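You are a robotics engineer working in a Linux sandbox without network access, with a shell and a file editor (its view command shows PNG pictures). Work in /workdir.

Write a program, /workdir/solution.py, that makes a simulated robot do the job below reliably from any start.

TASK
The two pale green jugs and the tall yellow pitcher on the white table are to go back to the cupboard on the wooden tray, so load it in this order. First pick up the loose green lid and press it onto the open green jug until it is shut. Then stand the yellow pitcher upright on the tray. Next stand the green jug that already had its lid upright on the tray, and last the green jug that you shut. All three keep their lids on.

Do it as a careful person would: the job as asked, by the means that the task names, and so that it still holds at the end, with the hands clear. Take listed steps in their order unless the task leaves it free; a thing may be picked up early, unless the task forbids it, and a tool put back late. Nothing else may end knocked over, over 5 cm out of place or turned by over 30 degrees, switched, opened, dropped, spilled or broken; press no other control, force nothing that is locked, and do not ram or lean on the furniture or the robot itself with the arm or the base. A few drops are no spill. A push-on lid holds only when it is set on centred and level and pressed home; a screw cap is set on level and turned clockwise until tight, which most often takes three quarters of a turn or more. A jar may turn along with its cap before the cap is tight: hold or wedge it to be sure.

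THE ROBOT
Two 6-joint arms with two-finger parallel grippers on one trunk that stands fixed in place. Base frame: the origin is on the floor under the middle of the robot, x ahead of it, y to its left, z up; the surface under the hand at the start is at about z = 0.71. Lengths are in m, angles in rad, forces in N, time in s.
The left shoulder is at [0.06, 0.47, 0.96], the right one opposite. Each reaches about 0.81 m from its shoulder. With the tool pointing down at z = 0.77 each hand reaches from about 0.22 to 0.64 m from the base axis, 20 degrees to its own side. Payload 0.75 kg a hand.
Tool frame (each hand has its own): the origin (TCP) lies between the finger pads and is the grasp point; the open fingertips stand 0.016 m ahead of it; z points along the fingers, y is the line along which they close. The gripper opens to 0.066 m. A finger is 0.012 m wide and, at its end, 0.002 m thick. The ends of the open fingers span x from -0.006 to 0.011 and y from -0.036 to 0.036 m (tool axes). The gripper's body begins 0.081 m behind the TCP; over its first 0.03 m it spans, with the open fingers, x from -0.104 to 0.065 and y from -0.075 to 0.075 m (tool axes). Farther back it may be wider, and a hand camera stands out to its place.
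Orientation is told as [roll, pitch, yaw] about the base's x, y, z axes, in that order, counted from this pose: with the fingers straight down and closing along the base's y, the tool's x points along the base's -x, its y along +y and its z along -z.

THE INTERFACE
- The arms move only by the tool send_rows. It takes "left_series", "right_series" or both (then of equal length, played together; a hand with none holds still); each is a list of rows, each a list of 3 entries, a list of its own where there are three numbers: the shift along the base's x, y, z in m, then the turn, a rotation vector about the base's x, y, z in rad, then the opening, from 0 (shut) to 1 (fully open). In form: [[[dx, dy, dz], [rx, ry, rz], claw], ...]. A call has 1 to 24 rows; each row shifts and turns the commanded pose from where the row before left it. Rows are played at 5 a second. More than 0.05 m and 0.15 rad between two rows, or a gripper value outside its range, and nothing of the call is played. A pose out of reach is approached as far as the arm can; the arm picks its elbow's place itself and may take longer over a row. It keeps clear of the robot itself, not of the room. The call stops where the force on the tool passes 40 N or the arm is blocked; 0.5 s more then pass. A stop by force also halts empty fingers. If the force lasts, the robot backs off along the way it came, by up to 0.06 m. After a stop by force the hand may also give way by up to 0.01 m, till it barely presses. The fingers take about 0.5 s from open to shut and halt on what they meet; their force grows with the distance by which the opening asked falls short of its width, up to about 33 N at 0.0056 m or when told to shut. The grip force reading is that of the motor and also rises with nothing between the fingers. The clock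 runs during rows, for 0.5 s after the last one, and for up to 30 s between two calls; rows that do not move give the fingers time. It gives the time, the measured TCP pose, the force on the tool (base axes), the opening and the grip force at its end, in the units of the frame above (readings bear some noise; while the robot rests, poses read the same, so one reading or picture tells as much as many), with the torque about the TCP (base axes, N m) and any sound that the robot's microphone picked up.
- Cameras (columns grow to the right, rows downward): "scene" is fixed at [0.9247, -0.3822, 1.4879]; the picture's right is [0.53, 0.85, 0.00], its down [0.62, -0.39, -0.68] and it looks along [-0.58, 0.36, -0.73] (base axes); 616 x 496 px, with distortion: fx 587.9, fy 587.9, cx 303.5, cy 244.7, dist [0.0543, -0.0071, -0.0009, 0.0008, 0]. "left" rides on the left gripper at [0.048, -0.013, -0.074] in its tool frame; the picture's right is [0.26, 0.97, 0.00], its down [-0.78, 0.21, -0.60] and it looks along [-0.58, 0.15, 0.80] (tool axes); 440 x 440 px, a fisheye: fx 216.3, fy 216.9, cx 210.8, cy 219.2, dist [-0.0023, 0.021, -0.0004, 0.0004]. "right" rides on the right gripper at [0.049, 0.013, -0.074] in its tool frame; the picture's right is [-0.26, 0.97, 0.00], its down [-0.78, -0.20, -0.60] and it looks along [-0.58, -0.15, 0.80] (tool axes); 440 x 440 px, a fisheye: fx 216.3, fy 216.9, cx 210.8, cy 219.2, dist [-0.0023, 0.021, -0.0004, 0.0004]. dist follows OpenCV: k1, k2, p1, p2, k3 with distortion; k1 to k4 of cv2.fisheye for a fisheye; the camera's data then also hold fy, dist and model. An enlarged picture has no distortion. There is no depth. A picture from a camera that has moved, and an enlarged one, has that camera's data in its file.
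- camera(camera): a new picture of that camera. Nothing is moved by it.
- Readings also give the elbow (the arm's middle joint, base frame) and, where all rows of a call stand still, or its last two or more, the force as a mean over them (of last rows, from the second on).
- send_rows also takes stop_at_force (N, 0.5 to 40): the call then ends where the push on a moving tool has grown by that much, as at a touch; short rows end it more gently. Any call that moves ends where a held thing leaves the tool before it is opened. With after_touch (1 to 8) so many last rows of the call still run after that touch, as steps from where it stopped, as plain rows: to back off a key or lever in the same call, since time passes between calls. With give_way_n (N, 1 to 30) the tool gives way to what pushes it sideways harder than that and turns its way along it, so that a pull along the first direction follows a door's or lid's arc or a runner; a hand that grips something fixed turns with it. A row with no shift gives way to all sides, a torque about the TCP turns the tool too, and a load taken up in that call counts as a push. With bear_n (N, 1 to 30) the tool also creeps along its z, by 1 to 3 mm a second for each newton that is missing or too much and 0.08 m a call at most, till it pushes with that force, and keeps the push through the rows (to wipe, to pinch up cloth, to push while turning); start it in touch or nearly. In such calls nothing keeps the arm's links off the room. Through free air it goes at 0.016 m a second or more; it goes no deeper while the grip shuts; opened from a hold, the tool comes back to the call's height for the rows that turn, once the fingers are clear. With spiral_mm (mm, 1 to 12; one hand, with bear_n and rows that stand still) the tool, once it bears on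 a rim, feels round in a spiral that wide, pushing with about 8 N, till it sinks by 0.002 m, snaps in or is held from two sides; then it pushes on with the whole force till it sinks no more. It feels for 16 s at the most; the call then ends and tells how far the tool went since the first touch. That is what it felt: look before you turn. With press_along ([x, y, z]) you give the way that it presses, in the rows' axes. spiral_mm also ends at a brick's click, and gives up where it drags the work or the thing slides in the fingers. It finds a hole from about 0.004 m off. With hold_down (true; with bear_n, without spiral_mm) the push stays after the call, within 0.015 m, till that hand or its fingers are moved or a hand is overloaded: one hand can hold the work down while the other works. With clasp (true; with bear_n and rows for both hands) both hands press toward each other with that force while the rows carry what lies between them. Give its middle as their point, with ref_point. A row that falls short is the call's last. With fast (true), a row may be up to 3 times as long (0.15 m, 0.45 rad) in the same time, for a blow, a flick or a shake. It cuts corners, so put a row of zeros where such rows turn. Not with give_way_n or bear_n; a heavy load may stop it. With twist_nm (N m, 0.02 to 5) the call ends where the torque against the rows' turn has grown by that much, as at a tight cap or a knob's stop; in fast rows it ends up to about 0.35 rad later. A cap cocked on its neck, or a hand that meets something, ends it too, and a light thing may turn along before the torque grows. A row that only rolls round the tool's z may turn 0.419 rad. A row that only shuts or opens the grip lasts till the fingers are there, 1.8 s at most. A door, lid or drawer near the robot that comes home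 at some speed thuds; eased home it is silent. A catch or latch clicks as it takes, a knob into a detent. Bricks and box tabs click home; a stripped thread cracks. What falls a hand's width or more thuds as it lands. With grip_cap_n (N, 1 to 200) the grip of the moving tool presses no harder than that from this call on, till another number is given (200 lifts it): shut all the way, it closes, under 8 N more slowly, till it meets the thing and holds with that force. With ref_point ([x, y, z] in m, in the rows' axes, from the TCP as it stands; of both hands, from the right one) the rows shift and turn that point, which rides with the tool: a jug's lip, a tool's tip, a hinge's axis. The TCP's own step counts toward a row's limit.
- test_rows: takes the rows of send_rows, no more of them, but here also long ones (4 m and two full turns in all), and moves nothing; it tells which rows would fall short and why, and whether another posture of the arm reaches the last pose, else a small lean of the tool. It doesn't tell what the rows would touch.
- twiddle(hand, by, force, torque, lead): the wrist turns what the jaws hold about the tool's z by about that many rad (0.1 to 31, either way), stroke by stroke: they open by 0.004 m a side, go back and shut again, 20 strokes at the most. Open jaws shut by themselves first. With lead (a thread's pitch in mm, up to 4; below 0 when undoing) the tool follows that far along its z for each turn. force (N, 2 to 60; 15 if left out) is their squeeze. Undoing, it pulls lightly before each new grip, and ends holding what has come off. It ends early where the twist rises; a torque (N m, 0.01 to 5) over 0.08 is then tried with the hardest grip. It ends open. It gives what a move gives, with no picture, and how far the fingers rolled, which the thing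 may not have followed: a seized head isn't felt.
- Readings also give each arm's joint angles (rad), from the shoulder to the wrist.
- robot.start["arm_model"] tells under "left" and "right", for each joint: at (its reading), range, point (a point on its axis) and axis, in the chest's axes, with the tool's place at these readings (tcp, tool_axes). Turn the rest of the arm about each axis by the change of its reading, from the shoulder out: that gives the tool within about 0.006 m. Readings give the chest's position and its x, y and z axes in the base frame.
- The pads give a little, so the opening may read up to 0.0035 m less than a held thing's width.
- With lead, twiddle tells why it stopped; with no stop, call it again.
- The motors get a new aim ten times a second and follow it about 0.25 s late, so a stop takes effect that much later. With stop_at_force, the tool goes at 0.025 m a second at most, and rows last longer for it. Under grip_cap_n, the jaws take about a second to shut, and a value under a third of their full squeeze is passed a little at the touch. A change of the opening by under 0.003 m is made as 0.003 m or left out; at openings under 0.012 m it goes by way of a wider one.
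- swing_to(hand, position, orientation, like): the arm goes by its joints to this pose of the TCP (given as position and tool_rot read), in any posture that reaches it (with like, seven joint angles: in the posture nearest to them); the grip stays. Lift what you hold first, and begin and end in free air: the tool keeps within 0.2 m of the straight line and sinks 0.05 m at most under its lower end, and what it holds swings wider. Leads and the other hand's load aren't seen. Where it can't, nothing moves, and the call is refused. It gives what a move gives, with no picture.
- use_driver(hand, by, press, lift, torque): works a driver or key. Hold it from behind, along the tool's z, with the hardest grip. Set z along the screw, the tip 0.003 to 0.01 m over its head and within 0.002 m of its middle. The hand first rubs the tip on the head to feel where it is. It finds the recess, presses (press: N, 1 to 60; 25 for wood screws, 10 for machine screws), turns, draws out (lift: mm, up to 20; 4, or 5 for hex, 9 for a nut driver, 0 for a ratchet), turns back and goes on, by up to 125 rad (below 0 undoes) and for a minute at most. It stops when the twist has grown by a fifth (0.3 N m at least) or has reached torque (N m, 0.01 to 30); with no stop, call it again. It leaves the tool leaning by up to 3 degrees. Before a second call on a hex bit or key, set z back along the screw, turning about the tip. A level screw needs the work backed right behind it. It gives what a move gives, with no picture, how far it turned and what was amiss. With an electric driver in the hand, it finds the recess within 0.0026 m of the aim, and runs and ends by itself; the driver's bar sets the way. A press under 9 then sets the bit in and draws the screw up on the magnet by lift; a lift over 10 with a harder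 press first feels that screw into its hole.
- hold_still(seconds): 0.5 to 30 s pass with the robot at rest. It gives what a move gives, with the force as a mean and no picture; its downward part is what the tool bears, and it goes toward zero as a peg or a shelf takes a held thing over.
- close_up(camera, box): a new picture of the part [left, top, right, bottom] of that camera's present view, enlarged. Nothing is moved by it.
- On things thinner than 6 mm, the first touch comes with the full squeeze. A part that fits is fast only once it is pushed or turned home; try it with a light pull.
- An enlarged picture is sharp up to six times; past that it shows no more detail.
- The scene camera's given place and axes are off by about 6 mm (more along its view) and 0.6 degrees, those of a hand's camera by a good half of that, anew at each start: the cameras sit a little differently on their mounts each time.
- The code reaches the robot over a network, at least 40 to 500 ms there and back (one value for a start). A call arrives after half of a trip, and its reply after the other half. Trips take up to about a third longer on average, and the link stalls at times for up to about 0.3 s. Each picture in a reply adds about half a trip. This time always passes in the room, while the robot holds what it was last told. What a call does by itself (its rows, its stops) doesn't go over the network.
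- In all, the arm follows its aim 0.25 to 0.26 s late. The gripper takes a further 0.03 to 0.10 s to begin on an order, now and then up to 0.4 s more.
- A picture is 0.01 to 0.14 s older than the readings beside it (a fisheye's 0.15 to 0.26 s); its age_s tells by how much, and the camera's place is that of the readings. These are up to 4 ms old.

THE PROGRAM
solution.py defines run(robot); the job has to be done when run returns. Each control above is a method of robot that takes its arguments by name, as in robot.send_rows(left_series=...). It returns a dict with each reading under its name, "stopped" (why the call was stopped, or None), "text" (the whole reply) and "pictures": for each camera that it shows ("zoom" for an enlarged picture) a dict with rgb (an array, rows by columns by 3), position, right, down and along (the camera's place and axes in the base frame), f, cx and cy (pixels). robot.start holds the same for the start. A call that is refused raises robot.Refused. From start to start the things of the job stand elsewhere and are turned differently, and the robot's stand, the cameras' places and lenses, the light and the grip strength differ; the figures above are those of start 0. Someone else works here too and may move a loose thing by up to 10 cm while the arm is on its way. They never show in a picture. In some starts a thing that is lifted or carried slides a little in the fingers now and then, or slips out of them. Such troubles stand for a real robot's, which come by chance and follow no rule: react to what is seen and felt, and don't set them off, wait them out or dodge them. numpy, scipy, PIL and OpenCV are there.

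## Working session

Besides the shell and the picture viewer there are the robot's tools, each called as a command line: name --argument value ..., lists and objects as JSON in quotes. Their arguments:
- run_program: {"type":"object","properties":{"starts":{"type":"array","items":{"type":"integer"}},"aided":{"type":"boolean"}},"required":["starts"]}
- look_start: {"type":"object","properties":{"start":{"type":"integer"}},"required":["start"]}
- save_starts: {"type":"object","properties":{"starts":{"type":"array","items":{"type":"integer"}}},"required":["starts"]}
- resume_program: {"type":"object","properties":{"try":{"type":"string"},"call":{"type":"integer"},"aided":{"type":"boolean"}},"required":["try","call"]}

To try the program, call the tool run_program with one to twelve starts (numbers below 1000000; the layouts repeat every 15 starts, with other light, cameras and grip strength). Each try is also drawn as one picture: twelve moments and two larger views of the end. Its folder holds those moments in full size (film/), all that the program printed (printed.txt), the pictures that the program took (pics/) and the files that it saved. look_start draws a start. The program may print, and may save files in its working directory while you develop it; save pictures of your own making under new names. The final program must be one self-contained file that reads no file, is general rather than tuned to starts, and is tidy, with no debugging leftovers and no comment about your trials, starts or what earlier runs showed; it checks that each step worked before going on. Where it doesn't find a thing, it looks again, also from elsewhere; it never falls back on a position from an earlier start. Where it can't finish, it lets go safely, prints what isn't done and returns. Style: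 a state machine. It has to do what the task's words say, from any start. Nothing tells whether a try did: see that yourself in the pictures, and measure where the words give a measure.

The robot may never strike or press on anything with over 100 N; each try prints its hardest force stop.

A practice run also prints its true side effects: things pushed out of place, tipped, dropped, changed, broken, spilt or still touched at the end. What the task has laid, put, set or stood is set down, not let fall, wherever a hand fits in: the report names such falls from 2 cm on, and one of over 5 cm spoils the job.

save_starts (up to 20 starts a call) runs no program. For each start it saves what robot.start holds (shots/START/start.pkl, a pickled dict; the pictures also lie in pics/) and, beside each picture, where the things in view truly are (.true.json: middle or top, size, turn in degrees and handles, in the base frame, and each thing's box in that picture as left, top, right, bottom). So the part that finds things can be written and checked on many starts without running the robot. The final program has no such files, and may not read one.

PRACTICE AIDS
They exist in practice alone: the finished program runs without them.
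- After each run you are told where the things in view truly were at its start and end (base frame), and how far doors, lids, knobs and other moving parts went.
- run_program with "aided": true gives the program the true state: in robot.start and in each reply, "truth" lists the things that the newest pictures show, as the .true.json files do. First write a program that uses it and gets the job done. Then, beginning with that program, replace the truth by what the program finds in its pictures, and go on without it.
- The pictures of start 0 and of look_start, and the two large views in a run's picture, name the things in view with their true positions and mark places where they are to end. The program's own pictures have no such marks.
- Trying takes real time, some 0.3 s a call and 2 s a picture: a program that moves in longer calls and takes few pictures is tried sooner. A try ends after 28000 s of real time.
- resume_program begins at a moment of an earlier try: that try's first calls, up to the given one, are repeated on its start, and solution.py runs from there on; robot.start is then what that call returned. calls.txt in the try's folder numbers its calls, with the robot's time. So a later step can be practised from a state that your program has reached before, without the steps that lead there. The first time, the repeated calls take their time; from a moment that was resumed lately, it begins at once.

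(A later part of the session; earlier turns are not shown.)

View /workdir/tmp/m.png

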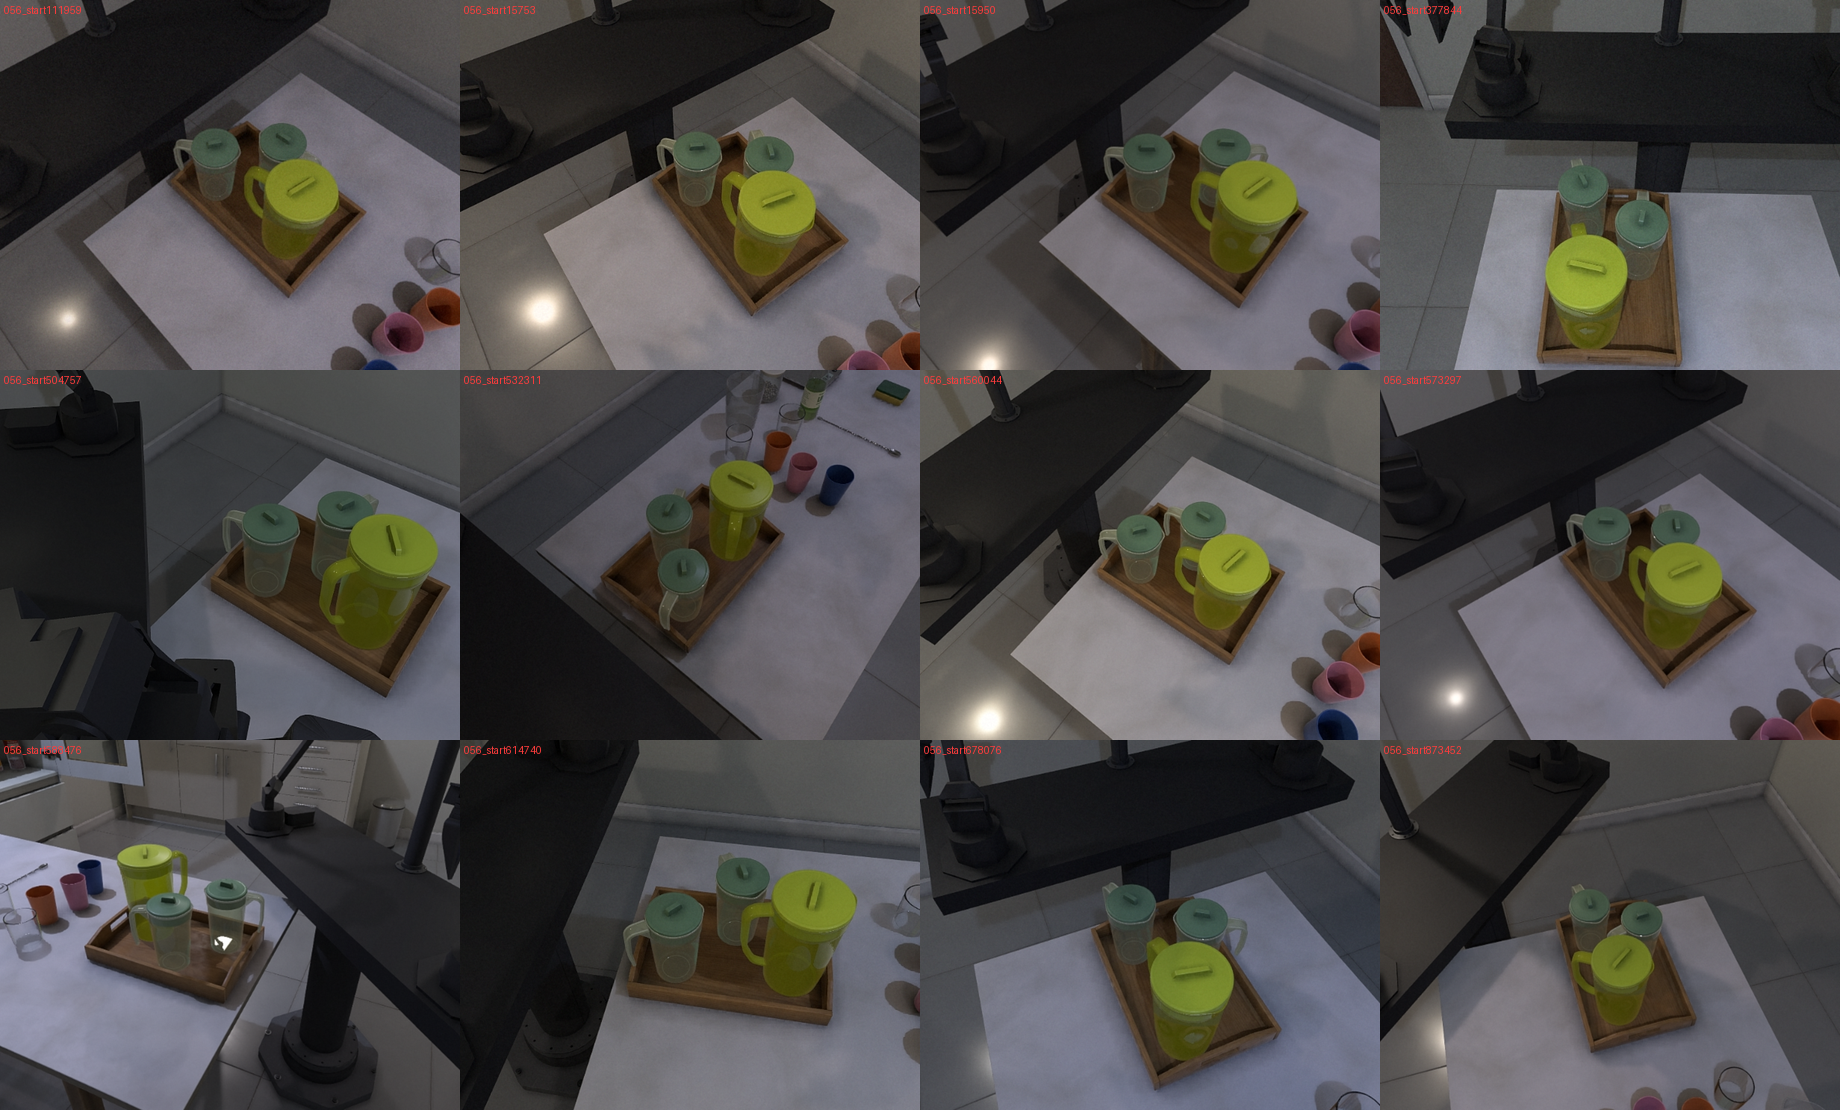

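```bash
cd /workdir; grep -l "left the tool" runs/*/printed.txt runs/*/log.txt 2>/dev/null | sed 's/\/[a-z.]*$//' | sort -u | while read d; do echo "$d: $(cat $d/printed.txt $d/log.txt 2>/dev/null | grep -m1 'left the tool' | cut -c1-110) $(grep -c -i 'inject\|FAULT' $d/solution.py)"; done; echo; grep -l "not in the fingers\|did not come up" runs/*/printed.txt runs/*/log.txt 2>/dev/null | sed 's/\/[a-z.]*$//' | sort -u | tr '\n' ' '; echo; ls runs | wc -l; cat dev/p3_shapes.py; cat dev/t_faults.py dev/t_inj.py
```

```text
runs/020_start3003: lift: injected: the thing left the tool 8
runs/022_start3004: insert: injected: the thing left the tool 8
runs/026_start3012: bring: injected: the thing left the tool 10
runs/027_start527269: insert: the right arm was stopped: stopped in row 13 (right hand): the held thing left the tool; the commanded 1
runs/043_start3015: bring: the right arm was stopped: stopped in row 10 (right hand): the held thing left the tool; the commanded  17
runs/047_start803790: bring: the right arm was stopped: stopped in row 9 (right hand): the held thing left the tool; the commanded p 1

runs/025_start3009 
309

# ---------------------------------------------------------------- what the things look like
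# A vessel's frame stands under its axis with x toward the handle; the lid's x runs along its rib.

class Part:
    """A convex piece of a thing, the colour cue that marks its outline, and whether it shows the thing's turn."""

    def __init__(self, vertices, cue, pointer=False):
        self.vertices = np.asarray(vertices, float)
        self.cue, self.pointer = cue, pointer


def lathe(*profile, count=60):
    a = np.linspace(0, 2 * np.pi, count, endpoint=False)
    return np.vstack([np.c_[r * np.cos(a), r * np.sin(a), np.full(count, z)] for r, z in profile])


def slab(half_width, *outline):
    return np.array([(x, y, z) for x, z in outline for y in (-half_width, half_width)])


def handle(cue, *sections):
    """Pieces between cross-sections, each given as half width, outer corner and inner corner."""
    return [Part(np.vstack([slab(*a), slab(*b)]), cue, True) for a, b in zip(sections, sections[1:])]


def green_lid(z):
    return Part(lathe((0.0517, z + 0.028), (0.0517, z + 0.034)), 'green')


TRAY_HALF = np.array([0.2, 0.14])
TRAY_FLOOR = 0.009
LID_SEAT = 0.147
JUG_RIM = 0.1726
RIB_MIDDLE, RIB_HALF = 0.045 * UP, np.array([0.017, 0.005, 0.007])
JUG = [Part(lathe((0.0388, 0), (0.0401, 0.008), (0.050, 0.165)), 'tint')] + handle(
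    'tint', (0.0104, (0.05, 0.169), (0.05, 0.154)), (0.0104, (0.0804, 0.169), (0.075, 0.154)),
    (0.0104, (0.097, 0.1535), (0.0872, 0.150)), (0.0104, (0.0972, 0.105), (0.0914, 0.105)),
    (0.0053, (0.091, 0.0587), (0.0841, 0.0587)))
SHAPES = {
    'tray': [Part(np.vstack([slab(0.138, (-0.199, 0), (0.199, 0)), slab(0.14, (-0.2, 0.0434), (0.2, 0.0434))]), 'wood')]
    + [Part(np.vstack([slab(0.14, (0.2 * s, 0.0434), (0.189 * s, 0.0434)),
                       slab(0.065, (0.2 * s, 0.062), (0.189 * s, 0.062))]), 'wood') for s in (-1, 1)],
    'lid': [green_lid(0), Part(lathe((0.0488, 0), (0.0495, 0.028)), 'green'),
            Part(RIB_MIDDLE + RIB_HALF * list(product((-1, 1), repeat=3)), 'shade', True)],
    'open jug': [Part(lathe((0.0522, JUG_RIM)), 'rim')] + JUG,
    'shut jug': [green_lid(LID_SEAT)] + JUG,
    'pitcher': [Part(lathe((0.0687, 0.232), (0.0687, 0.238), (0.066, 0.2417)), 'yellow'),
                Part(lathe((0.048, 0), (0.0548, 0.008), (0.0682, 0.228)), 'yellow'),
                Part([(-0.077, 0, 0.231), (-0.062, 0.028, 0.231), (-0.062, -0.028, 0.231), (-0.064, 0, 0.19)],
                     'yellow')]
    + handle('yellow', (0.0102, (0.064, 0.2236), (0.064, 0.2105)), (0.0102, (0.1006, 0.2236), (0.095, 0.2105)),
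             (0.0102, (0.1188, 0.207), (0.107, 0.203)), (0.0102, (0.113, 0.115), (0.1045, 0.115)),
             (0.0102, (0.0888, 0.0678), (0.0833, 0.0693)), (0.0102, (0.058, 0.0505), (0.058, 0.0541))),
}
DISCS = {'lid': (0.0517, 0.033), 'open jug': (0.0522, JUG_RIM), 'shut jug': (0.0517, LID_SEAT + 0.032),
         'pitcher': (0.0687, 0.236)}  # radius and height of the round top


def fingers(opening, grown=False):
    """The two finger blades in the tool frame; grown, they also cover their carriages."""
    sections = [(0.016, (-0.0015, 0.0082), (0, 0.002)), (-0.04, (-0.021, 0.0197), (0.0053, 0.0255))]
    if grown:
        sections += [(-0.045, (-0.021, 0.02), (0.002, 0.036)), (-0.07, (-0.021, 0.02), (0.0, 0.036))]
    blade = np.array([(x, y + opening / 2, z) for z, xs, ys in sections for x in xs for y in ys])
    return [Part(blade * [1, s, 1], 'dark') for s in (-1, 1)]


def arm_balls(side, q, opening):
    """Balls that cover an arm (centres, radii): 16 for the fingers, the rest of the hand, 9 from the wrist back."""
    hand = np.array(
        [(x, s * (opening / 2 + y), z, r) for x, y, z, r in (
            (0.003, 0.001, 0.012, 0.005), (0.002, 0.004, -0.003, 0.007), (-0.006, 0.010, -0.02, 0.008),
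            (0.008, 0.010, -0.02, 0.008), (-0.011, 0.016, -0.04, 0.011), (0.01, 0.016, -0.04, 0.011),
            (-0.006, 0.02, -0.062, 0.016), (0.006, 0.02, -0.062, 0.016)) for s in (-1, 1)]
        + [(x, y, -0.098, 0.02) for y in (-0.059, -0.03, 0, 0.03, 0.059) for x in (-0.008, 0.008)]
        + [(-0.085, 0, -0.105, 0.034), (-0.045, 0, -0.12, 0.02), (0.054, 0.014 * MIRROR[side], -0.082, 0.014),
           (0, 0, -0.13, 0.032), (0, 0, -0.165, 0.032)])
    tool, elbow, wrist = limbs(side, q)
    links = [wrist + (elbow - wrist) * t for t in np.linspace(0, 1, 7)] \
        + [elbow + (shoulder(side) - elbow) * t for t in (0.2, 0.4)]
    centres = np.concatenate([tool(hand[:, :3]), np.stack(links, -2)], -2)
    return centres, np.r_[hand[:, 3], np.full(len(links), 0.04)]
aim=lambda *b:[dict(kind='aim',by=x) for x in b]+[dict(kind='lidonly')]
INJ={
142857:aim((3,0),(3,0),(-3,0)),
3002:aim((-3,0),(-2.5,0),(3,0)),
5007:aim((-5,0),(3,0),(-3,0)),
5012:aim((-3,0),(0,3),(2.5,0)),
271516:aim((-3,0),(3,0),(3,0)),
6005:aim((-3,1),(3,-1),(-2.5,0)),
6011:aim((-2.5,0),(2.5,0),(0,-3)),
5004:aim((3,0),(-3,0),(2,2)),
}

# ---- practice-only fault injection
import re as _re
_m=_re.search(r'start(\d+)',os.getcwd()); FAULTS=[dict(f) for f in INJ.get(int(_m.group(1)),[])] if _m else []
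BLIND=[0]
def _wrap2(name):
    f=getattr(Job,name)
    def g(self):
        CUR['sends']=0
        for x in FAULTS:
            if x['kind']=='move' and not x.get('done') and x['state']==name and x['step']==self.name:
                x['done']=1; step=np.array([*x['by'][:2],0,0,0,x['by'][2]]); print('   INJECT',x)
                for n in x['things']: self.world.things[n].anchor=self.world.things[n].anchor.nudged(step)
                BLIND[0]=x.get('blind',0)
        return f(self)
    setattr(Job,name,g)
for _s in State:
    if _s is not State.DONE: _wrap2(_s.value)
_obs=Job.observe
def _obs2(self,*a):
    if BLIND[0]: BLIND[0]-=1; print('   blind'); return True
    return _obs(self,*a)
Job.observe=_obs2
_send=Arm.send
def _send2(self,rows):
    CUR['sends']=CUR.get('sends',0)+1; job=CUR.get('job')
    for x in FAULTS:
        if x['kind']=='slip' and not x.get('done') and x['state']==CUR['state'] and x['step']==job.name and (len(rows)>=x['rows'] if 'rows' in x else CUR['sends']==x['send']):
            x['done']=1; print('   INJECT',x,len(rows)); k=int(len(rows)*x.get('at',0.6)); z=[0,0,0]
            if 'cap' in x:
                _send(self,rows[:k]+[[z,z,0]]); key=self.side+'_series'
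                print('   weak',self.link.call('send_rows',grip_cap_n=x['cap'],**{key:[[z,z,0]]*x.get('long',2)})['stopped'],self.opening)
                self.link.call('send_rows',grip_cap_n=200,**{key:[[z,z,0]]*3})
            else: _send(self,rows[:k]+[[z,z,0]]+[[z,z,x['open']/FULL_OPENING]]*x.get('long',2)+[[z,z,0]]*3)
            print('   width after slip',self.opening)
            if self.opening<0.002:
                self.swing(self.joints); raise Setback('injected: the thing left the tool')
            return _send(self,rows[k:])
    for x in FAULTS:
        if x['kind']=='stall' and not x.get('done') and x['state']==CUR['state'] and x['step']==job.name and len(rows)>=x['rows']:
            x['done']=1; print('   INJECT',x,len(rows)); _send(self,rows[:int(len(rows)*0.5)]); self.swing(self.joints); raise Stall('injected stall')
    return _send(self,rows)
Arm.send=_send2
_bd=Arm.bear_down
def _bd2(self,f):
    for x in FAULTS:
        if x['kind']=='soft' and x['n']>0: x['n']-=1; return
    return _bd(self,f)
Arm.bear_down=_bd2
_hg=Planner.handle_grasps
Planner.handle_grasps=lambda self,name: [] if any(x['kind']=='rib' and x['step']==name for x in FAULTS) else _hg(self,name)
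_lt=Planner.lid_turn
def _lt2(self,side,grip):
    if any(x['kind']=='far' and x['side']==side for x in FAULTS): return 0,1,-np.inf
    return _lt(self,side,grip)
Planner.lid_turn=_lt2
_comf=comfort
def comfort(q):
    c=_comf(q)
    return c+12*np.nan_to_num(np.maximum(STRETCHED-q[...,2].min(-1),0))*next((x['k'] for x in FAULTS if x['kind']=='stretch'),0)
_fol=Arm.follow
def _fol2(self,path,step=0.06,resumes=3):
    if resumes<3: print('   RESUME',resumes,np.round(self.joints,2),len(path))
    return _fol(self,path,step,resumes)
Arm.follow=_fol2

_d3=Job.descend
def _desc3(self,touch,*a):
    for x in FAULTS:
        if x['kind']=='aim' and not x.get('done') and CUR['state']=='insert' and a[0]<0.01:
            x['done']=1; print('   INJECT',x); touch=touch.shifted(self.tool.R@np.array([*x['by'],0])*[1e-3,1e-3,0]); break
    return _d3(self,touch,*a)
Job.descend=_desc3
_ch=Job.choose
def _ch2(self):
    if any(x['kind']=='lidonly' for x in FAULTS) and 'lid' not in self.world.shapes: return State.LEAVE
    return _ch(self)
Job.choose=_ch2
```

```bash
cd /workdir; cat dev/p4_see.py
```

```text
# ---------------------------------------------------------------- reading pictures

CUES = {  # weights on log R, G, B; the step across an outline that counts as clear; how true the shape is (m)
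    'wood': ((1.0, -1.0, 0.0), 0.15, 0.0006),
    'green': ((-1.0, 1.0, 0.0), 0.10, 0.0003),
    'yellow': ((-0.5, 1.0, -0.5), 0.15, 0.0010),
    'tint': ((-0.58, 1.0, -0.42), 0.035, 0.0012),
    'rim': ((-0.2, 0.9, -0.2), 0.04, 0.0004),
    'shade': ((0.3, 0.4, 0.3), 0.12, 0.0008),
    'dark': ((-0.3, -0.4, -0.3), 0.35, 0.0006),
}
PALE = 3.5  # the tint of a jug's wall stays under this; lids and the pitcher lie above it


class View:
    """A picture with its camera; side names the hand that carries the camera, if any."""

    def __init__(self, picture, side=None):
        self.rgb = cv2.GaussianBlur(picture['rgb'].astype(np.float32), (0, 0), 0.6)
        u, _, vt = np.linalg.svd(np.array([picture[k] for k in ('right', 'down', 'along')], float).T)
        self.given = self.camera = Pose(picture['position'], u @ vt)
        self.side = side
        self.focal = np.array([picture['f'], picture.get('fy', picture['f'])])
        self.centre = np.array([picture['cx'], picture['cy']])
        self.fisheye = picture.get('model') == 'fisheye'
        self.dist = picture.get('dist')
        self.size = np.array(self.rgb.shape[1::-1])
        self.screens = []
        self.balls = np.zeros((0, 3)), np.zeros(0)

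    def project(self, points):
        """Pixels of points; those out of sight land far outside the picture."""
        q = self.camera.inverse()(points)
        if self.fisheye:
            radius = norm(q[..., :2]) + 1e-12
            angle = np.arctan2(radius, q[..., 2])
            bent = angle * np.polyval([*self.dist[::-1], 1], angle ** 2)
            xy = q[..., :2] * (np.where(angle < 1.05, bent, 10 * angle) / radius)[..., None]
        else:
            xy = q[..., :2] / np.maximum(q[..., 2:], 1e-4)
            if self.dist is not None:
                k1, k2, p1, p2, k3 = self.dist
                x, y = np.moveaxis(np.clip(xy, -1.5, 1.5), -1, 0)
                r2 = x * x + y * y
                gain = 1 + r2 * (k1 + r2 * (k2 + r2 * k3))
                xy = np.stack([x * gain + 2 * p1 * x * y + p2 * (r2 + 2 * x * x),
                               y * gain + 2 * p2 * x * y + p1 * (r2 + 2 * y * y)], -1)
        return xy * self.focal + self.centre

    def shows(self, pixels, margin=4):
        return np.all((pixels >= margin) & (pixels <= self.size - 1 - margin), axis=-1)

    def behind_robot(self, points):
        """Which points the robot's own fingers (screens) or links (balls) hide."""
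        rays = unit(points - self.camera.p)
        centres, radii = self.balls[0] - self.camera.p, self.balls[1]
        along = rays @ centres.T
        hidden = ((along > 0) & (along < norm(points - self.camera.p)[:, None])
                  & (norm(centres) ** 2 - along ** 2 < radii ** 2)).any(1)
        for vertices in self.screens:
            hidden |= (rays @ silhouette(vertices, self.camera.p)[1].T).min(1) > -0.03
        return hidden

    def colours(self, pixels):
        flat = np.clip(pixels, -5, 2000).astype(np.float32).reshape(len(pixels), -1, 2)
        out = cv2.remap(self.rgb, flat, None, cv2.INTER_LINEAR, borderMode=cv2.BORDER_REPLICATE)
        return out.reshape(pixels.shape[:-1] + (3,))


def logs(colours):
    return np.log(colours + 8.0)


def cue_value(log_colours, cue):
    return log_colours @ (np.array(CUES[cue][0], np.float32) / CUES[cue][1])


def edge_score(cue, inner, middle, outer):
    """How much three log colours across a line look like the outline of that cue (0 to 1)."""
    if cue == 'rim':  # a bright line against a dark ground, the end of a faint tint against a light one
        rises = cue_value(middle - inner, cue), cue_value(middle - outer, cue)
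        pale = np.maximum(cue_value(inner, 'tint'), cue_value(middle, 'tint')) < PALE
        tinge = cue_value(middle - outer, 'tint') * pale
        step = np.maximum(0.7 * np.minimum(*rises) + 0.3 * np.maximum(*rises), 1.6 * tinge)
    else:
        step = cue_value(inner - outer, cue)
    return 1 - 1 / (1 + (step if cue == 'shade' else np.maximum(step, 0)) ** 2)


def silhouette(vertices, eye):
    """Indices of a convex part's outline as seen from eye, and the inward normals of its sight cone."""
    rays = unit(vertices - eye)
    axis = unit(rays.mean(0))
    side = unit(np.cross(axis, [0.3, 0.9, 0.1]))
    flat = np.c_[rays @ side, rays @ np.cross(axis, side)] / np.maximum(rays @ axis, 0.02)[:, None]
    ring = cv2.convexHull((flat * 1000).astype(np.float32), returnPoints=False)[:, 0]
    walls = unit(np.cross(rays[ring], rays[np.roll(ring, -1)]))
    return ring, walls * np.sign(np.sum(walls @ axis))


class Outline:
    """Sample points (in the thing's frame) on the visible outline of one part, and how many more are hidden."""

    def __init__(self, name, part, points, inward, hidden):
        self.name, self.part, self.points, self.inward, self.hidden = name, part, points, inward, hidden


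def outlines(view, scene, wanted, gap=1.0):
    """The outlines of the wanted things in a scene, which maps names to (parts, pose).

    Points within gap pixels of something that hides them are left out."""
    eye = view.camera.p
    cones = []
    for name, (parts, pose) in scene.items():
        for part in parts:
            vertices = pose(part.vertices)
            cones.append((name, part, vertices, *silhouette(vertices, eye)))
    found = []
    for index, (name, part, vertices, ring, walls) in enumerate(cones):
        if name not in wanted:
            continue
        a, b = vertices[ring], vertices[np.roll(ring, -1)]
        along = np.r_[0, np.cumsum(norm(unit(a - eye) - unit(b - eye)) * view.focal[0])]
        spacing = np.clip(4.0, along[-1] / 160, along[-1] / 12)
        at = np.arange(spacing / 2, along[-1], spacing)
        edge = np.searchsorted(along, at) - 1
        points = a[edge] + (b[edge] - a[edge]) * ((at - along[edge]) / np.diff(along)[edge])[:, None]
        local = scene[name][1].inverse()(points)
        rays = unit(points - eye)
        own = np.ones(len(points), bool)
        free = view.shows(view.project(points))
        if part.cue == 'dark':
            own &= local[:, 2] > -0.032  # only the blades have straight edges
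        else:
            free &= ~view.behind_robot(points)
        if part.cue == 'rim':
            own &= local[:, 0] > -0.038  # the spout breaks the circle
        for other_index, (other_name, other, other_vertices, _, other_walls) in enumerate(cones):
            if other_index == index or part.cue == 'dark':
                continue
            yields = other_name == name and other.pointer and other_index > index  # a shared edge counts once
            depth = ((rays * view.focal[0] - 2 * yields * walls[edge]) @ other_walls.T).min(1)
            blends = other.cue == part.cue or part.cue == 'tint'
            if other_name == name:
                own &= ~(blends & (depth > (-1 if other.pointer else -gap)))
            elif other.cue == 'rim' and name == 'lid':  # what has dipped into the jug shows no clear edge
                offsets = points - other_vertices.mean(0)
                own &= (offsets[:, 2] > 0.003) | (norm(offsets[:, :2]) > 0.06)
            elif other.cue != 'dark':
                nearer = norm(other_vertices.mean(0) - eye) < norm(points - eye)
                free &= ~((blends | nearer & (other.cue not in ('wood', 'rim'))) & (depth > -gap))
        keep = own & free
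        if own.any():
            found.append(Outline(name, part, local[keep], walls[edge[keep]], np.sum(own & ~free)))
    return found


def edge_profiles(view, outline, pose, reach):
    """Edge scores and colours on short lines that cross the outline from inside to outside."""
    cue = outline.part.cue
    points = pose(outline.points)
    pixels = view.project(points)
    tangent = unit(view.project(points + 1e-5 * unit(np.cross(outline.inward, points - view.camera.p))) - pixels)
    normal = tangent[:, ::-1] * [1, -1]
    normal *= -np.sign(np.sum(normal * (view.project(points + 1e-5 * outline.inward) - pixels), 1))[:, None]
    gap = max(2, int(round(0.002 * view.focal[0] / np.median(norm(points - view.camera.p))))) if cue == 'rim' else 2
    steps = np.arange(-reach - gap - 1, reach + gap + 2)
    colours = view.colours(pixels[:, None, None] + steps[:, None, None] * normal[:, None, None]
                           + np.array([-1.6, 0, 1.6])[:, None] * tangent[:, None, None]).mean(2)
    value = logs(colours)
    value = value[:, :-2] / 4 + value[:, 1:-1] / 2 + value[:, 2:] / 4
    score = edge_score(cue, value[:, :-2 * gap], value[:, gap:-gap], value[:, 2 * gap:])
    return pixels, normal, score, colours[:, gap + 1:-gap - 1]


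def match_edges(view, outline, pose, reach):
    """For each outline point: the picture's nearest clear edge, its normal, and its score."""
    pixels, normal, score, colours = edge_profiles(view, outline, pose, reach + 4)
    steps = np.arange(-reach - 4, reach + 5)
    rows = np.arange(len(pixels))
    best = 4 + np.argmax((score * np.exp(-0.5 * (steps / (1.5 * reach)) ** 2))[:, 4:-4], 1)
    near = rows[:, None], best[:, None] + np.arange(-4, 5)
    if outline.part.cue in ('rim', 'shade'):
        mass = score[near] ** 2 + 1e-9
        offset = mass @ np.arange(-4, 5) / mass.sum(1)
    else:
        inner, outer = colours[near][:, :2].mean(1), colours[near][:, -2:].mean(1)
        mix = np.einsum('nkc,nc->nk', colours[near] - outer[:, None], inner - outer)
        offset = np.clip(mix[:, 1:-1] / (norm(inner - outer)[:, None] ** 2 + 1), -0.1, 1.1).sum(1) - 3.5
    return pixels + normal * (steps[best] + offset)[:, None], normal, score[rows, best]


def edge_misses(view, outline, pose, match):
    """The points, their misses in pixels, the misses' slopes by a shift of each point, and the expected miss."""
    target, normal, _ = match
    points = pose(outline.points)
    pixels = view.project(points + 1e-5 * np.eye(4, 3, -1)[:, None])
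    slope = np.sum((pixels[1:] - pixels[0]) * normal, 2).T / 1e-5
    sigma = np.hypot(0.5, norm(slope) * CUES[outline.part.cue][2])
    return points, np.sum((pixels[0] - target) * normal, 1), slope, sigma


def overhead(view, z, cell):
    """The picture laid out on the level plane at height z: ground points, colours, and where it is valid."""
    ground = np.stack(np.broadcast_arrays(np.arange(0.1, 1.0, cell)[:, None], np.arange(-0.7, 0.7, cell), z), -1)
    pixels = view.project(ground)
    return ground, view.colours(pixels), view.shows(pixels, 1)


def disc_candidates(view, shape, foot, allowed, count=4):
    """The likeliest places (x, y) of a thing's round top."""
    cell = 0.0025
    (radius, height), cue = DISCS[shape], SHAPES[shape][0].cue
    ground, colours, valid = overhead(view, foot + height, cell)
    value = np.where(valid[..., None], logs(cv2.GaussianBlur(colours, (0, 0), 0.7)), np.nan)
    total = np.zeros(valid.shape, np.float32)
    for a in np.linspace(0, 2 * np.pi, 36, endpoint=False):
        shifts = np.rint(-np.outer(radius + np.array([-0.006, 0, 0.006]), [np.cos(a), np.sin(a)]) / cell).astype(int)
        total += np.nan_to_num(edge_score(cue, *(np.roll(value, s, (0, 1)) for s in shifts)))
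    total = cv2.GaussianBlur(total, (0, 0), 0.8) * allowed(ground)
    places = []
    for _ in range(count):
        best = np.unravel_index(np.argmax(total), total.shape)
        if total[best] > 7:
            places.append(ground[best][:2])
        total[norm(ground - ground[best]) < 0.02] = 0
    return places


def tray_candidate(view):
    """The place and turn at which the tray's rectangle covers the most wood."""
    cell = 0.01
    ground, colours, valid = overhead(view, TABLE_Z + 0.03, cell)
    if not valid.any():
        return None
    shown = logs(colours[valid])
    white = np.median(shown[shown.sum(1) >= np.percentile(shown.sum(1), 70)], 0)
    red, green, blue = np.moveaxis(logs(colours) - white, -1, 0)
    wood = np.where(green > blue + 0.11, red > green + 0.11, -0.4) * valid  # green and yellow things may hide it
    offsets = np.stack(np.meshgrid(*[np.arange(-25, 26) * cell] * 2, indexing='ij'), -1)
    options = []
    for yaw in np.radians(np.arange(-90, 90, 4)):
        inside = np.all(np.abs(offsets @ rot_z(yaw)[:2, :2]) < TRAY_HALF + 0.003, -1)
        cover = cv2.filter2D(wood.astype(np.float32), -1, inside / inside.sum(), borderType=cv2.BORDER_CONSTANT)
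        options.append((cover.max(), *ground[np.unravel_index(np.argmax(cover), cover.shape)][:2], yaw))
    cover, *place = max(options)
    return place if cover > 0.25 else None


def handle_scores(view, scene, name, yaws):
    """For each yaw, the length of the handle's outline that lies on edges, less the length that does not."""
    parts, pose = scene[name]
    others = {n: entry for n, entry in scene.items() if n != name and norm(entry[1].p - pose.p) < 0.35}
    per_metre = view.focal[0] / norm(pose.p + [0, 0, 0.1] - view.camera.p)
    reach = int(np.clip(0.002 * per_metre, 1, 4))
    scores = np.zeros(len(yaws))
    for i, yaw in enumerate(yaws):
        turned = Pose(pose.p, rot_z(yaw))
        for outline in outlines(view, {**others, name: (parts, turned)}, [name], 3 + 0.004 * per_metre):
            if outline.part.pointer and len(outline.points):
                scores[i] += np.sum(edge_profiles(view, outline, turned, reach)[2].max(1) - 0.35) * 4 / per_metre
    return scores


def rib_scores(view, scene, name, yaws):
    """For each yaw, the share of the shading on the middle of the lid that the faces of its rib account for."""
    middle = scene[name][1].p + RIB_MIDDLE
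    eye, window = view.camera.p - middle, lathe((0.02, -0.008), (0.02, 0.008), count=24)
    outline = outlines(view, {**scene, name: ([Part(window, 'shade')], Pose(middle))}, [name])[0]
    if outline.hidden > 0.5 * len(outline.points):
        return np.zeros(len(yaws))
    rays = np.stack(grid(*[np.arange(-0.05, 0.05, 0.001)] * 2, 0), -1) - eye
    rays = rays[((rays @ silhouette(window, eye)[1].T).min(1) > 0) & ~view.behind_robot(view.camera.p + rays)]
    shade = cue_value(logs(view.colours(view.project(view.camera.p + rays))), 'shade')
    shade -= shade.mean()
    eye, rays = (eye @ rot_z(yaws))[:, None], rays @ rot_z(yaws) + 1e-12
    enters, leaves = ((side * np.sign(rays) * RIB_HALF - eye) / rays for side in (-1, 1))
    faces = np.where(enters.max(-1) < leaves.min(-1), enters.argmax(-1), 3)[:, None] == np.arange(4)[:, None]
    return np.sum((faces @ shade) ** 2 / (faces.sum(-1) + 1), 1) / (shade @ shade + 1e-9)
```

run_program --starts '[393570,681113,368473,483314,794617,380402,205523,519991,471771,555567,505751,689143]'

```text
start 393570: the program ran to its end; ended at 378 s after 259 calls; force stops 0; side effects: none; picture: runs/057_start393570/film.png
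truly, at the start (base frame, m): jug middle [0.381, -0.235, 0.797], turned -90.0 degrees; pitcher middle [0.589, -0.225, 0.826], turned -90.0 degrees; tray top [0.49, -0.005, 0.719], turned 0.0 degrees; jug middle [0.349, 0.243, 0.797], turned 164.0 degrees; pitcher lid middle [0.61, -0.225, 0.938], turned -90.0 degrees; jug lid middle [0.344, 0.224, 0.882], turned 164.0 degrees; jug lid middle [0.43, -0.005, 0.745], turned -90.0 degrees; wooden tray middle [0.49, -0.005, 0.741], turned 0.0 degrees
truly, at the end (base frame, m): jug middle [0.354, -0.074, 0.806], turned -61.0 degrees; pitcher middle [0.589, -0.049, 0.835], turned -78.0 degrees; tray top [0.49, -0.005, 0.719], turned 0.0 degrees; jug middle [0.484, 0.06, 0.806], turned 112.0 degrees

start 681113: the program ran to its end; ended at 414 s after 251 calls; force stops 0; side effects: none; picture: runs/057_start681113/film.png
truly, at the start (base frame, m): jug middle [0.431, -0.334, 0.797], turned -90.0 degrees; pitcher middle [0.639, -0.324, 0.826], turned -90.0 degrees; tray top [0.54, -0.104, 0.719], turned 0.0 degrees; jug middle [0.374, 0.235, 0.797], turned 159.0 degrees; jug lid middle [0.367, 0.217, 0.882], turned 159.0 degrees; pitcher lid middle [0.66, -0.324, 0.938], turned -90.0 degrees; jug lid middle [0.48, -0.104, 0.745], turned -90.0 degrees; wooden tray middle [0.54, -0.104, 0.741], turned 0.0 degrees
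truly, at the end (base frame, m): jug middle [0.41, -0.175, 0.806], turned -65.0 degrees; pitcher middle [0.639, -0.148, 0.835], turned -76.0 degrees; jug middle [0.535, -0.035, 0.806], turned 115.0 degrees

start 368473: the program ran to its end; ended at 370 s after 270 calls; force stops 0; side effects: none; picture: runs/057_start368473/film.png
truly, at the start (base frame, m): jug middle [0.431, -0.298, 0.797], turned -90.0 degrees; pitcher middle [0.639, -0.288, 0.826], turned -90.0 degrees; tray top [0.54, -0.068, 0.719], turned 0.0 degrees; jug middle [0.393, 0.232, 0.797], turned -127.0 degrees; jug lid middle [0.409, 0.22, 0.882], turned -127.0 degrees; pitcher lid middle [0.66, -0.288, 0.938], turned -90.0 degrees; jug lid middle [0.48, -0.068, 0.745], turned -90.0 degrees
truly, at the end (base frame, m): jug middle [0.408, -0.137, 0.806], turned -61.0 degrees; pitcher middle [0.621, -0.111, 0.835], turned -76.0 degrees; tray top [0.54, -0.068, 0.719], turned 0.0 degrees; jug middle [0.504, 0.004, 0.806], turned -112.0 degrees

start 483314: the program ran to its end; ended at 402 s after 273 calls; force stops 0; side effects: none; picture: runs/057_start483314/film.png
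truly, at the start (base frame, m): jug middle [0.38, -0.261, 0.797], turned -90.0 degrees; pitcher middle [0.589, -0.251, 0.826], turned -90.0 degrees; tray top [0.49, -0.031, 0.719], turned 0.0 degrees; jug middle [0.369, 0.238, 0.797], turned 46.0 degrees; jug lid middle [0.355, 0.252, 0.882], turned 46.0 degrees; jug lid middle [0.43, -0.031, 0.745], turned -90.0 degrees; wooden tray middle [0.49, -0.031, 0.741], turned 0.0 degrees; pitcher lid middle [0.61, -0.251, 0.938], turned -90.0 degrees
truly, at the end (base frame, m): jug middle [0.356, -0.098, 0.806], turned -59.0 degrees; pitcher middle [0.572, -0.08, 0.835], turned -63.0 degrees; tray top [0.49, -0.031, 0.719], turned 0.0 degrees; jug middle [0.49, 0.034, 0.806], turned 103.0 degrees

start 794617: the program ran to its end; ended at 461 s after 262 calls; force stops 0; side effects: none; picture: runs/057_start794617/film.png
truly, at the start (base frame, m): jug middle [0.302, -0.095, 0.797], turned -135.0 degrees; pitcher middle [0.456, -0.235, 0.826], turned -135.0 degrees; tray top [0.542, -0.01, 0.719], turned -45.0 degrees; jug middle [0.611, 0.333, 0.797], turned 129.0 degrees; pitcher lid middle [0.471, -0.25, 0.938], turned -135.0 degrees; jug lid middle [0.499, 0.033, 0.745], turned -135.0 degrees; jug lid middle [0.596, 0.32, 0.882], turned 129.0 degrees; wooden tray middle [0.542, -0.01, 0.741], turned -45.0 degrees
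truly, at the end (base frame, m): jug middle [0.402, 0.044, 0.806], turned -126.0 degrees; pitcher middle [0.567, -0.112, 0.835], turned -74.0 degrees; tray top [0.542, -0.01, 0.719], turned -45.0 degrees; jug middle [0.582, 0.061, 0.806], turned 127.0 degrees

start 380402: the program ran to its end; ended at 398 s after 294 calls; force stops 0; side effects: none; picture: runs/057_start380402/film.png
truly, at the start (base frame, m): jug middle [0.338, -0.14, 0.797], turned -135.0 degrees; pitcher middle [0.493, -0.281, 0.826], turned -135.0 degrees; tray top [0.578, -0.055, 0.719], turned -45.0 degrees; jug middle [0.662, 0.242, 0.797], turned -34.0 degrees; pitcher lid middle [0.508, -0.296, 0.938], turned -135.0 degrees; jug lid middle [0.536, -0.013, 0.745], turned -135.0 degrees
truly, at the end (base frame, m): jug middle [0.439, 0.0, 0.806], turned -126.0 degrees; pitcher middle [0.605, -0.156, 0.835], turned -75.0 degrees; tray top [0.578, -0.055, 0.719], turned -45.0 degrees; jug middle [0.594, -0.01, 0.806], turned -34.0 degrees

start 205523: the program ran to its end; ended at 376 s after 252 calls; force stops 0; side effects: none; picture: runs/057_start205523/film.png
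truly, at the start (base frame, m): jug middle [0.43, -0.334, 0.797], turned -90.0 degrees; pitcher middle [0.639, -0.324, 0.826], turned -90.0 degrees; tray top [0.54, -0.104, 0.719], turned 0.0 degrees; jug middle [0.374, 0.235, 0.797], turned 159.0 degrees; jug lid middle [0.367, 0.217, 0.882], turned 159.0 degrees; jug lid middle [0.48, -0.104, 0.745], turned -90.0 degrees; wooden tray middle [0.54, -0.104, 0.741], turned 0.0 degrees; pitcher lid middle [0.66, -0.324, 0.938], turned -90.0 degrees
truly, at the end (base frame, m): jug middle [0.405, -0.171, 0.806], turned -59.0 degrees; pitcher middle [0.639, -0.151, 0.835], turned -75.0 degrees; tray top [0.54, -0.104, 0.719], turned 0.0 degrees; jug middle [0.536, -0.035, 0.806], turned 116.0 degrees

start 519991: the program ran to its end; ended at 389 s after 250 calls; force stops 0; side effects: none; picture: runs/057_start519991/film.png
truly, at the start (base frame, m): jug middle [0.431, -0.374, 0.797], turned -90.0 degrees; pitcher middle [0.639, -0.364, 0.826], turned -90.0 degrees; tray top [0.54, -0.144, 0.719], turned 0.0 degrees; jug middle [0.402, 0.113, 0.797], turned 146.0 degrees; jug lid middle [0.391, 0.097, 0.882], turned 146.0 degrees; jug lid middle [0.48, -0.144, 0.745], turned -90.0 degrees; pitcher lid middle [0.66, -0.364, 0.938], turned -90.0 degrees; wooden tray middle [0.54, -0.144, 0.741], turned 0.0 degrees
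truly, at the end (base frame, m): jug middle [0.406, -0.211, 0.806], turned -60.0 degrees; pitcher middle [0.641, -0.188, 0.835], turned -77.0 degrees; tray top [0.54, -0.144, 0.719], turned 0.0 degrees; jug middle [0.521, -0.062, 0.806], turned 169.0 degrees

start 471771: the program ran to its end; ended at 407 s after 259 calls; force stops 0; side effects: none; picture: runs/057_start471771/film.png
truly, at the start (base frame, m): jug middle [0.38, -0.237, 0.797], turned -90.0 degrees; pitcher middle [0.589, -0.227, 0.826], turned -90.0 degrees; tray top [0.49, -0.007, 0.719], turned 0.0 degrees; jug middle [0.322, 0.268, 0.797], turned 114.0 degrees; pitcher lid middle [0.61, -0.227, 0.938], turned -90.0 degrees; jug lid middle [0.304, 0.26, 0.882], turned 114.0 degrees; jug lid middle [0.43, -0.007, 0.745], turned -90.0 degrees; wooden tray middle [0.49, -0.007, 0.741], turned 0.0 degrees
truly, at the end (base frame, m): jug middle [0.356, -0.074, 0.806], turned -60.0 degrees; pitcher middle [0.577, -0.055, 0.835], turned -60.0 degrees; tray top [0.49, -0.007, 0.719], turned 0.0 degrees; jug middle [0.486, 0.064, 0.806], turned 113.0 degrees

start 555567: the program ran to its end; ended at 389 s after 265 calls; force stops 0; side effects: none; picture: runs/057_start555567/film.png
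truly, at the start (base frame, m): jug middle [0.431, -0.333, 0.797], turned -90.0 degrees; pitcher middle [0.639, -0.323, 0.826], turned -90.0 degrees; tray top [0.54, -0.103, 0.719], turned 0.0 degrees; jug middle [0.414, 0.158, 0.797], turned 8.0 degrees; jug lid middle [0.411, 0.177, 0.882], turned 8.0 degrees; pitcher lid middle [0.66, -0.323, 0.938], turned -90.0 degrees; jug lid middle [0.48, -0.103, 0.745], turned -90.0 degrees; wooden tray middle [0.54, -0.103, 0.741], turned 0.0 degrees
truly, at the end (base frame, m): jug middle [0.407, -0.171, 0.806], turned -61.0 degrees; pitcher middle [0.64, -0.143, 0.835], turned -79.0 degrees; tray top [0.54, -0.103, 0.719], turned 0.0 degrees; jug middle [0.504, -0.036, 0.806], turned -103.0 degrees

start 505751: the program ran to its end; ended at 382 s after 301 calls; force stops 0; side effects: none; picture: runs/057_start505751/film.png
truly, at the start (base frame, m): jug middle [0.296, -0.101, 0.797], turned -135.0 degrees; pitcher middle [0.45, -0.241, 0.826], turned -135.0 degrees; tray top [0.536, -0.016, 0.719], turned -45.0 degrees; jug middle [0.692, 0.332, 0.797], turned 111.0 degrees; pitcher lid middle [0.465, -0.256, 0.938], turned -135.0 degrees; jug lid middle [0.494, 0.027, 0.745], turned -135.0 degrees; wooden tray middle [0.536, -0.016, 0.741], turned -45.0 degrees; jug lid middle [0.674, 0.325, 0.882], turned 111.0 degrees
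truly, at the end (base frame, m): jug middle [0.398, 0.037, 0.806], turned -125.0 degrees; pitcher middle [0.559, -0.11, 0.835], turned -75.0 degrees; tray top [0.536, -0.016, 0.719], turned -45.0 degrees; jug middle [0.581, 0.033, 0.806], turned 65.0 degrees

start 689143: the program ran to its end; ended at 394 s after 251 calls; force stops 0; side effects: none; picture: runs/057_start689143/film.png
truly, at the start (base frame, m): jug middle [0.43, -0.298, 0.797], turned -90.0 degrees; pitcher middle [0.639, -0.288, 0.826], turned -90.0 degrees; tray top [0.54, -0.068, 0.719], turned 0.0 degrees; jug middle [0.394, 0.232, 0.797], turned -127.0 degrees; jug lid middle [0.409, 0.22, 0.882], turned -127.0 degrees; jug lid middle [0.48, -0.068, 0.745], turned -90.0 degrees; wooden tray middle [0.54, -0.068, 0.741], turned 0.0 degrees; pitcher lid middle [0.66, -0.288, 0.938], turned -90.0 degrees
truly, at the end (base frame, m): jug middle [0.405, -0.135, 0.806], turned -60.0 degrees; pitcher middle [0.62, -0.113, 0.835], turned -75.0 degrees; tray top [0.54, -0.068, 0.719], turned 0.0 degrees; jug middle [0.504, 0.004, 0.806], turned -112.0 degrees
```

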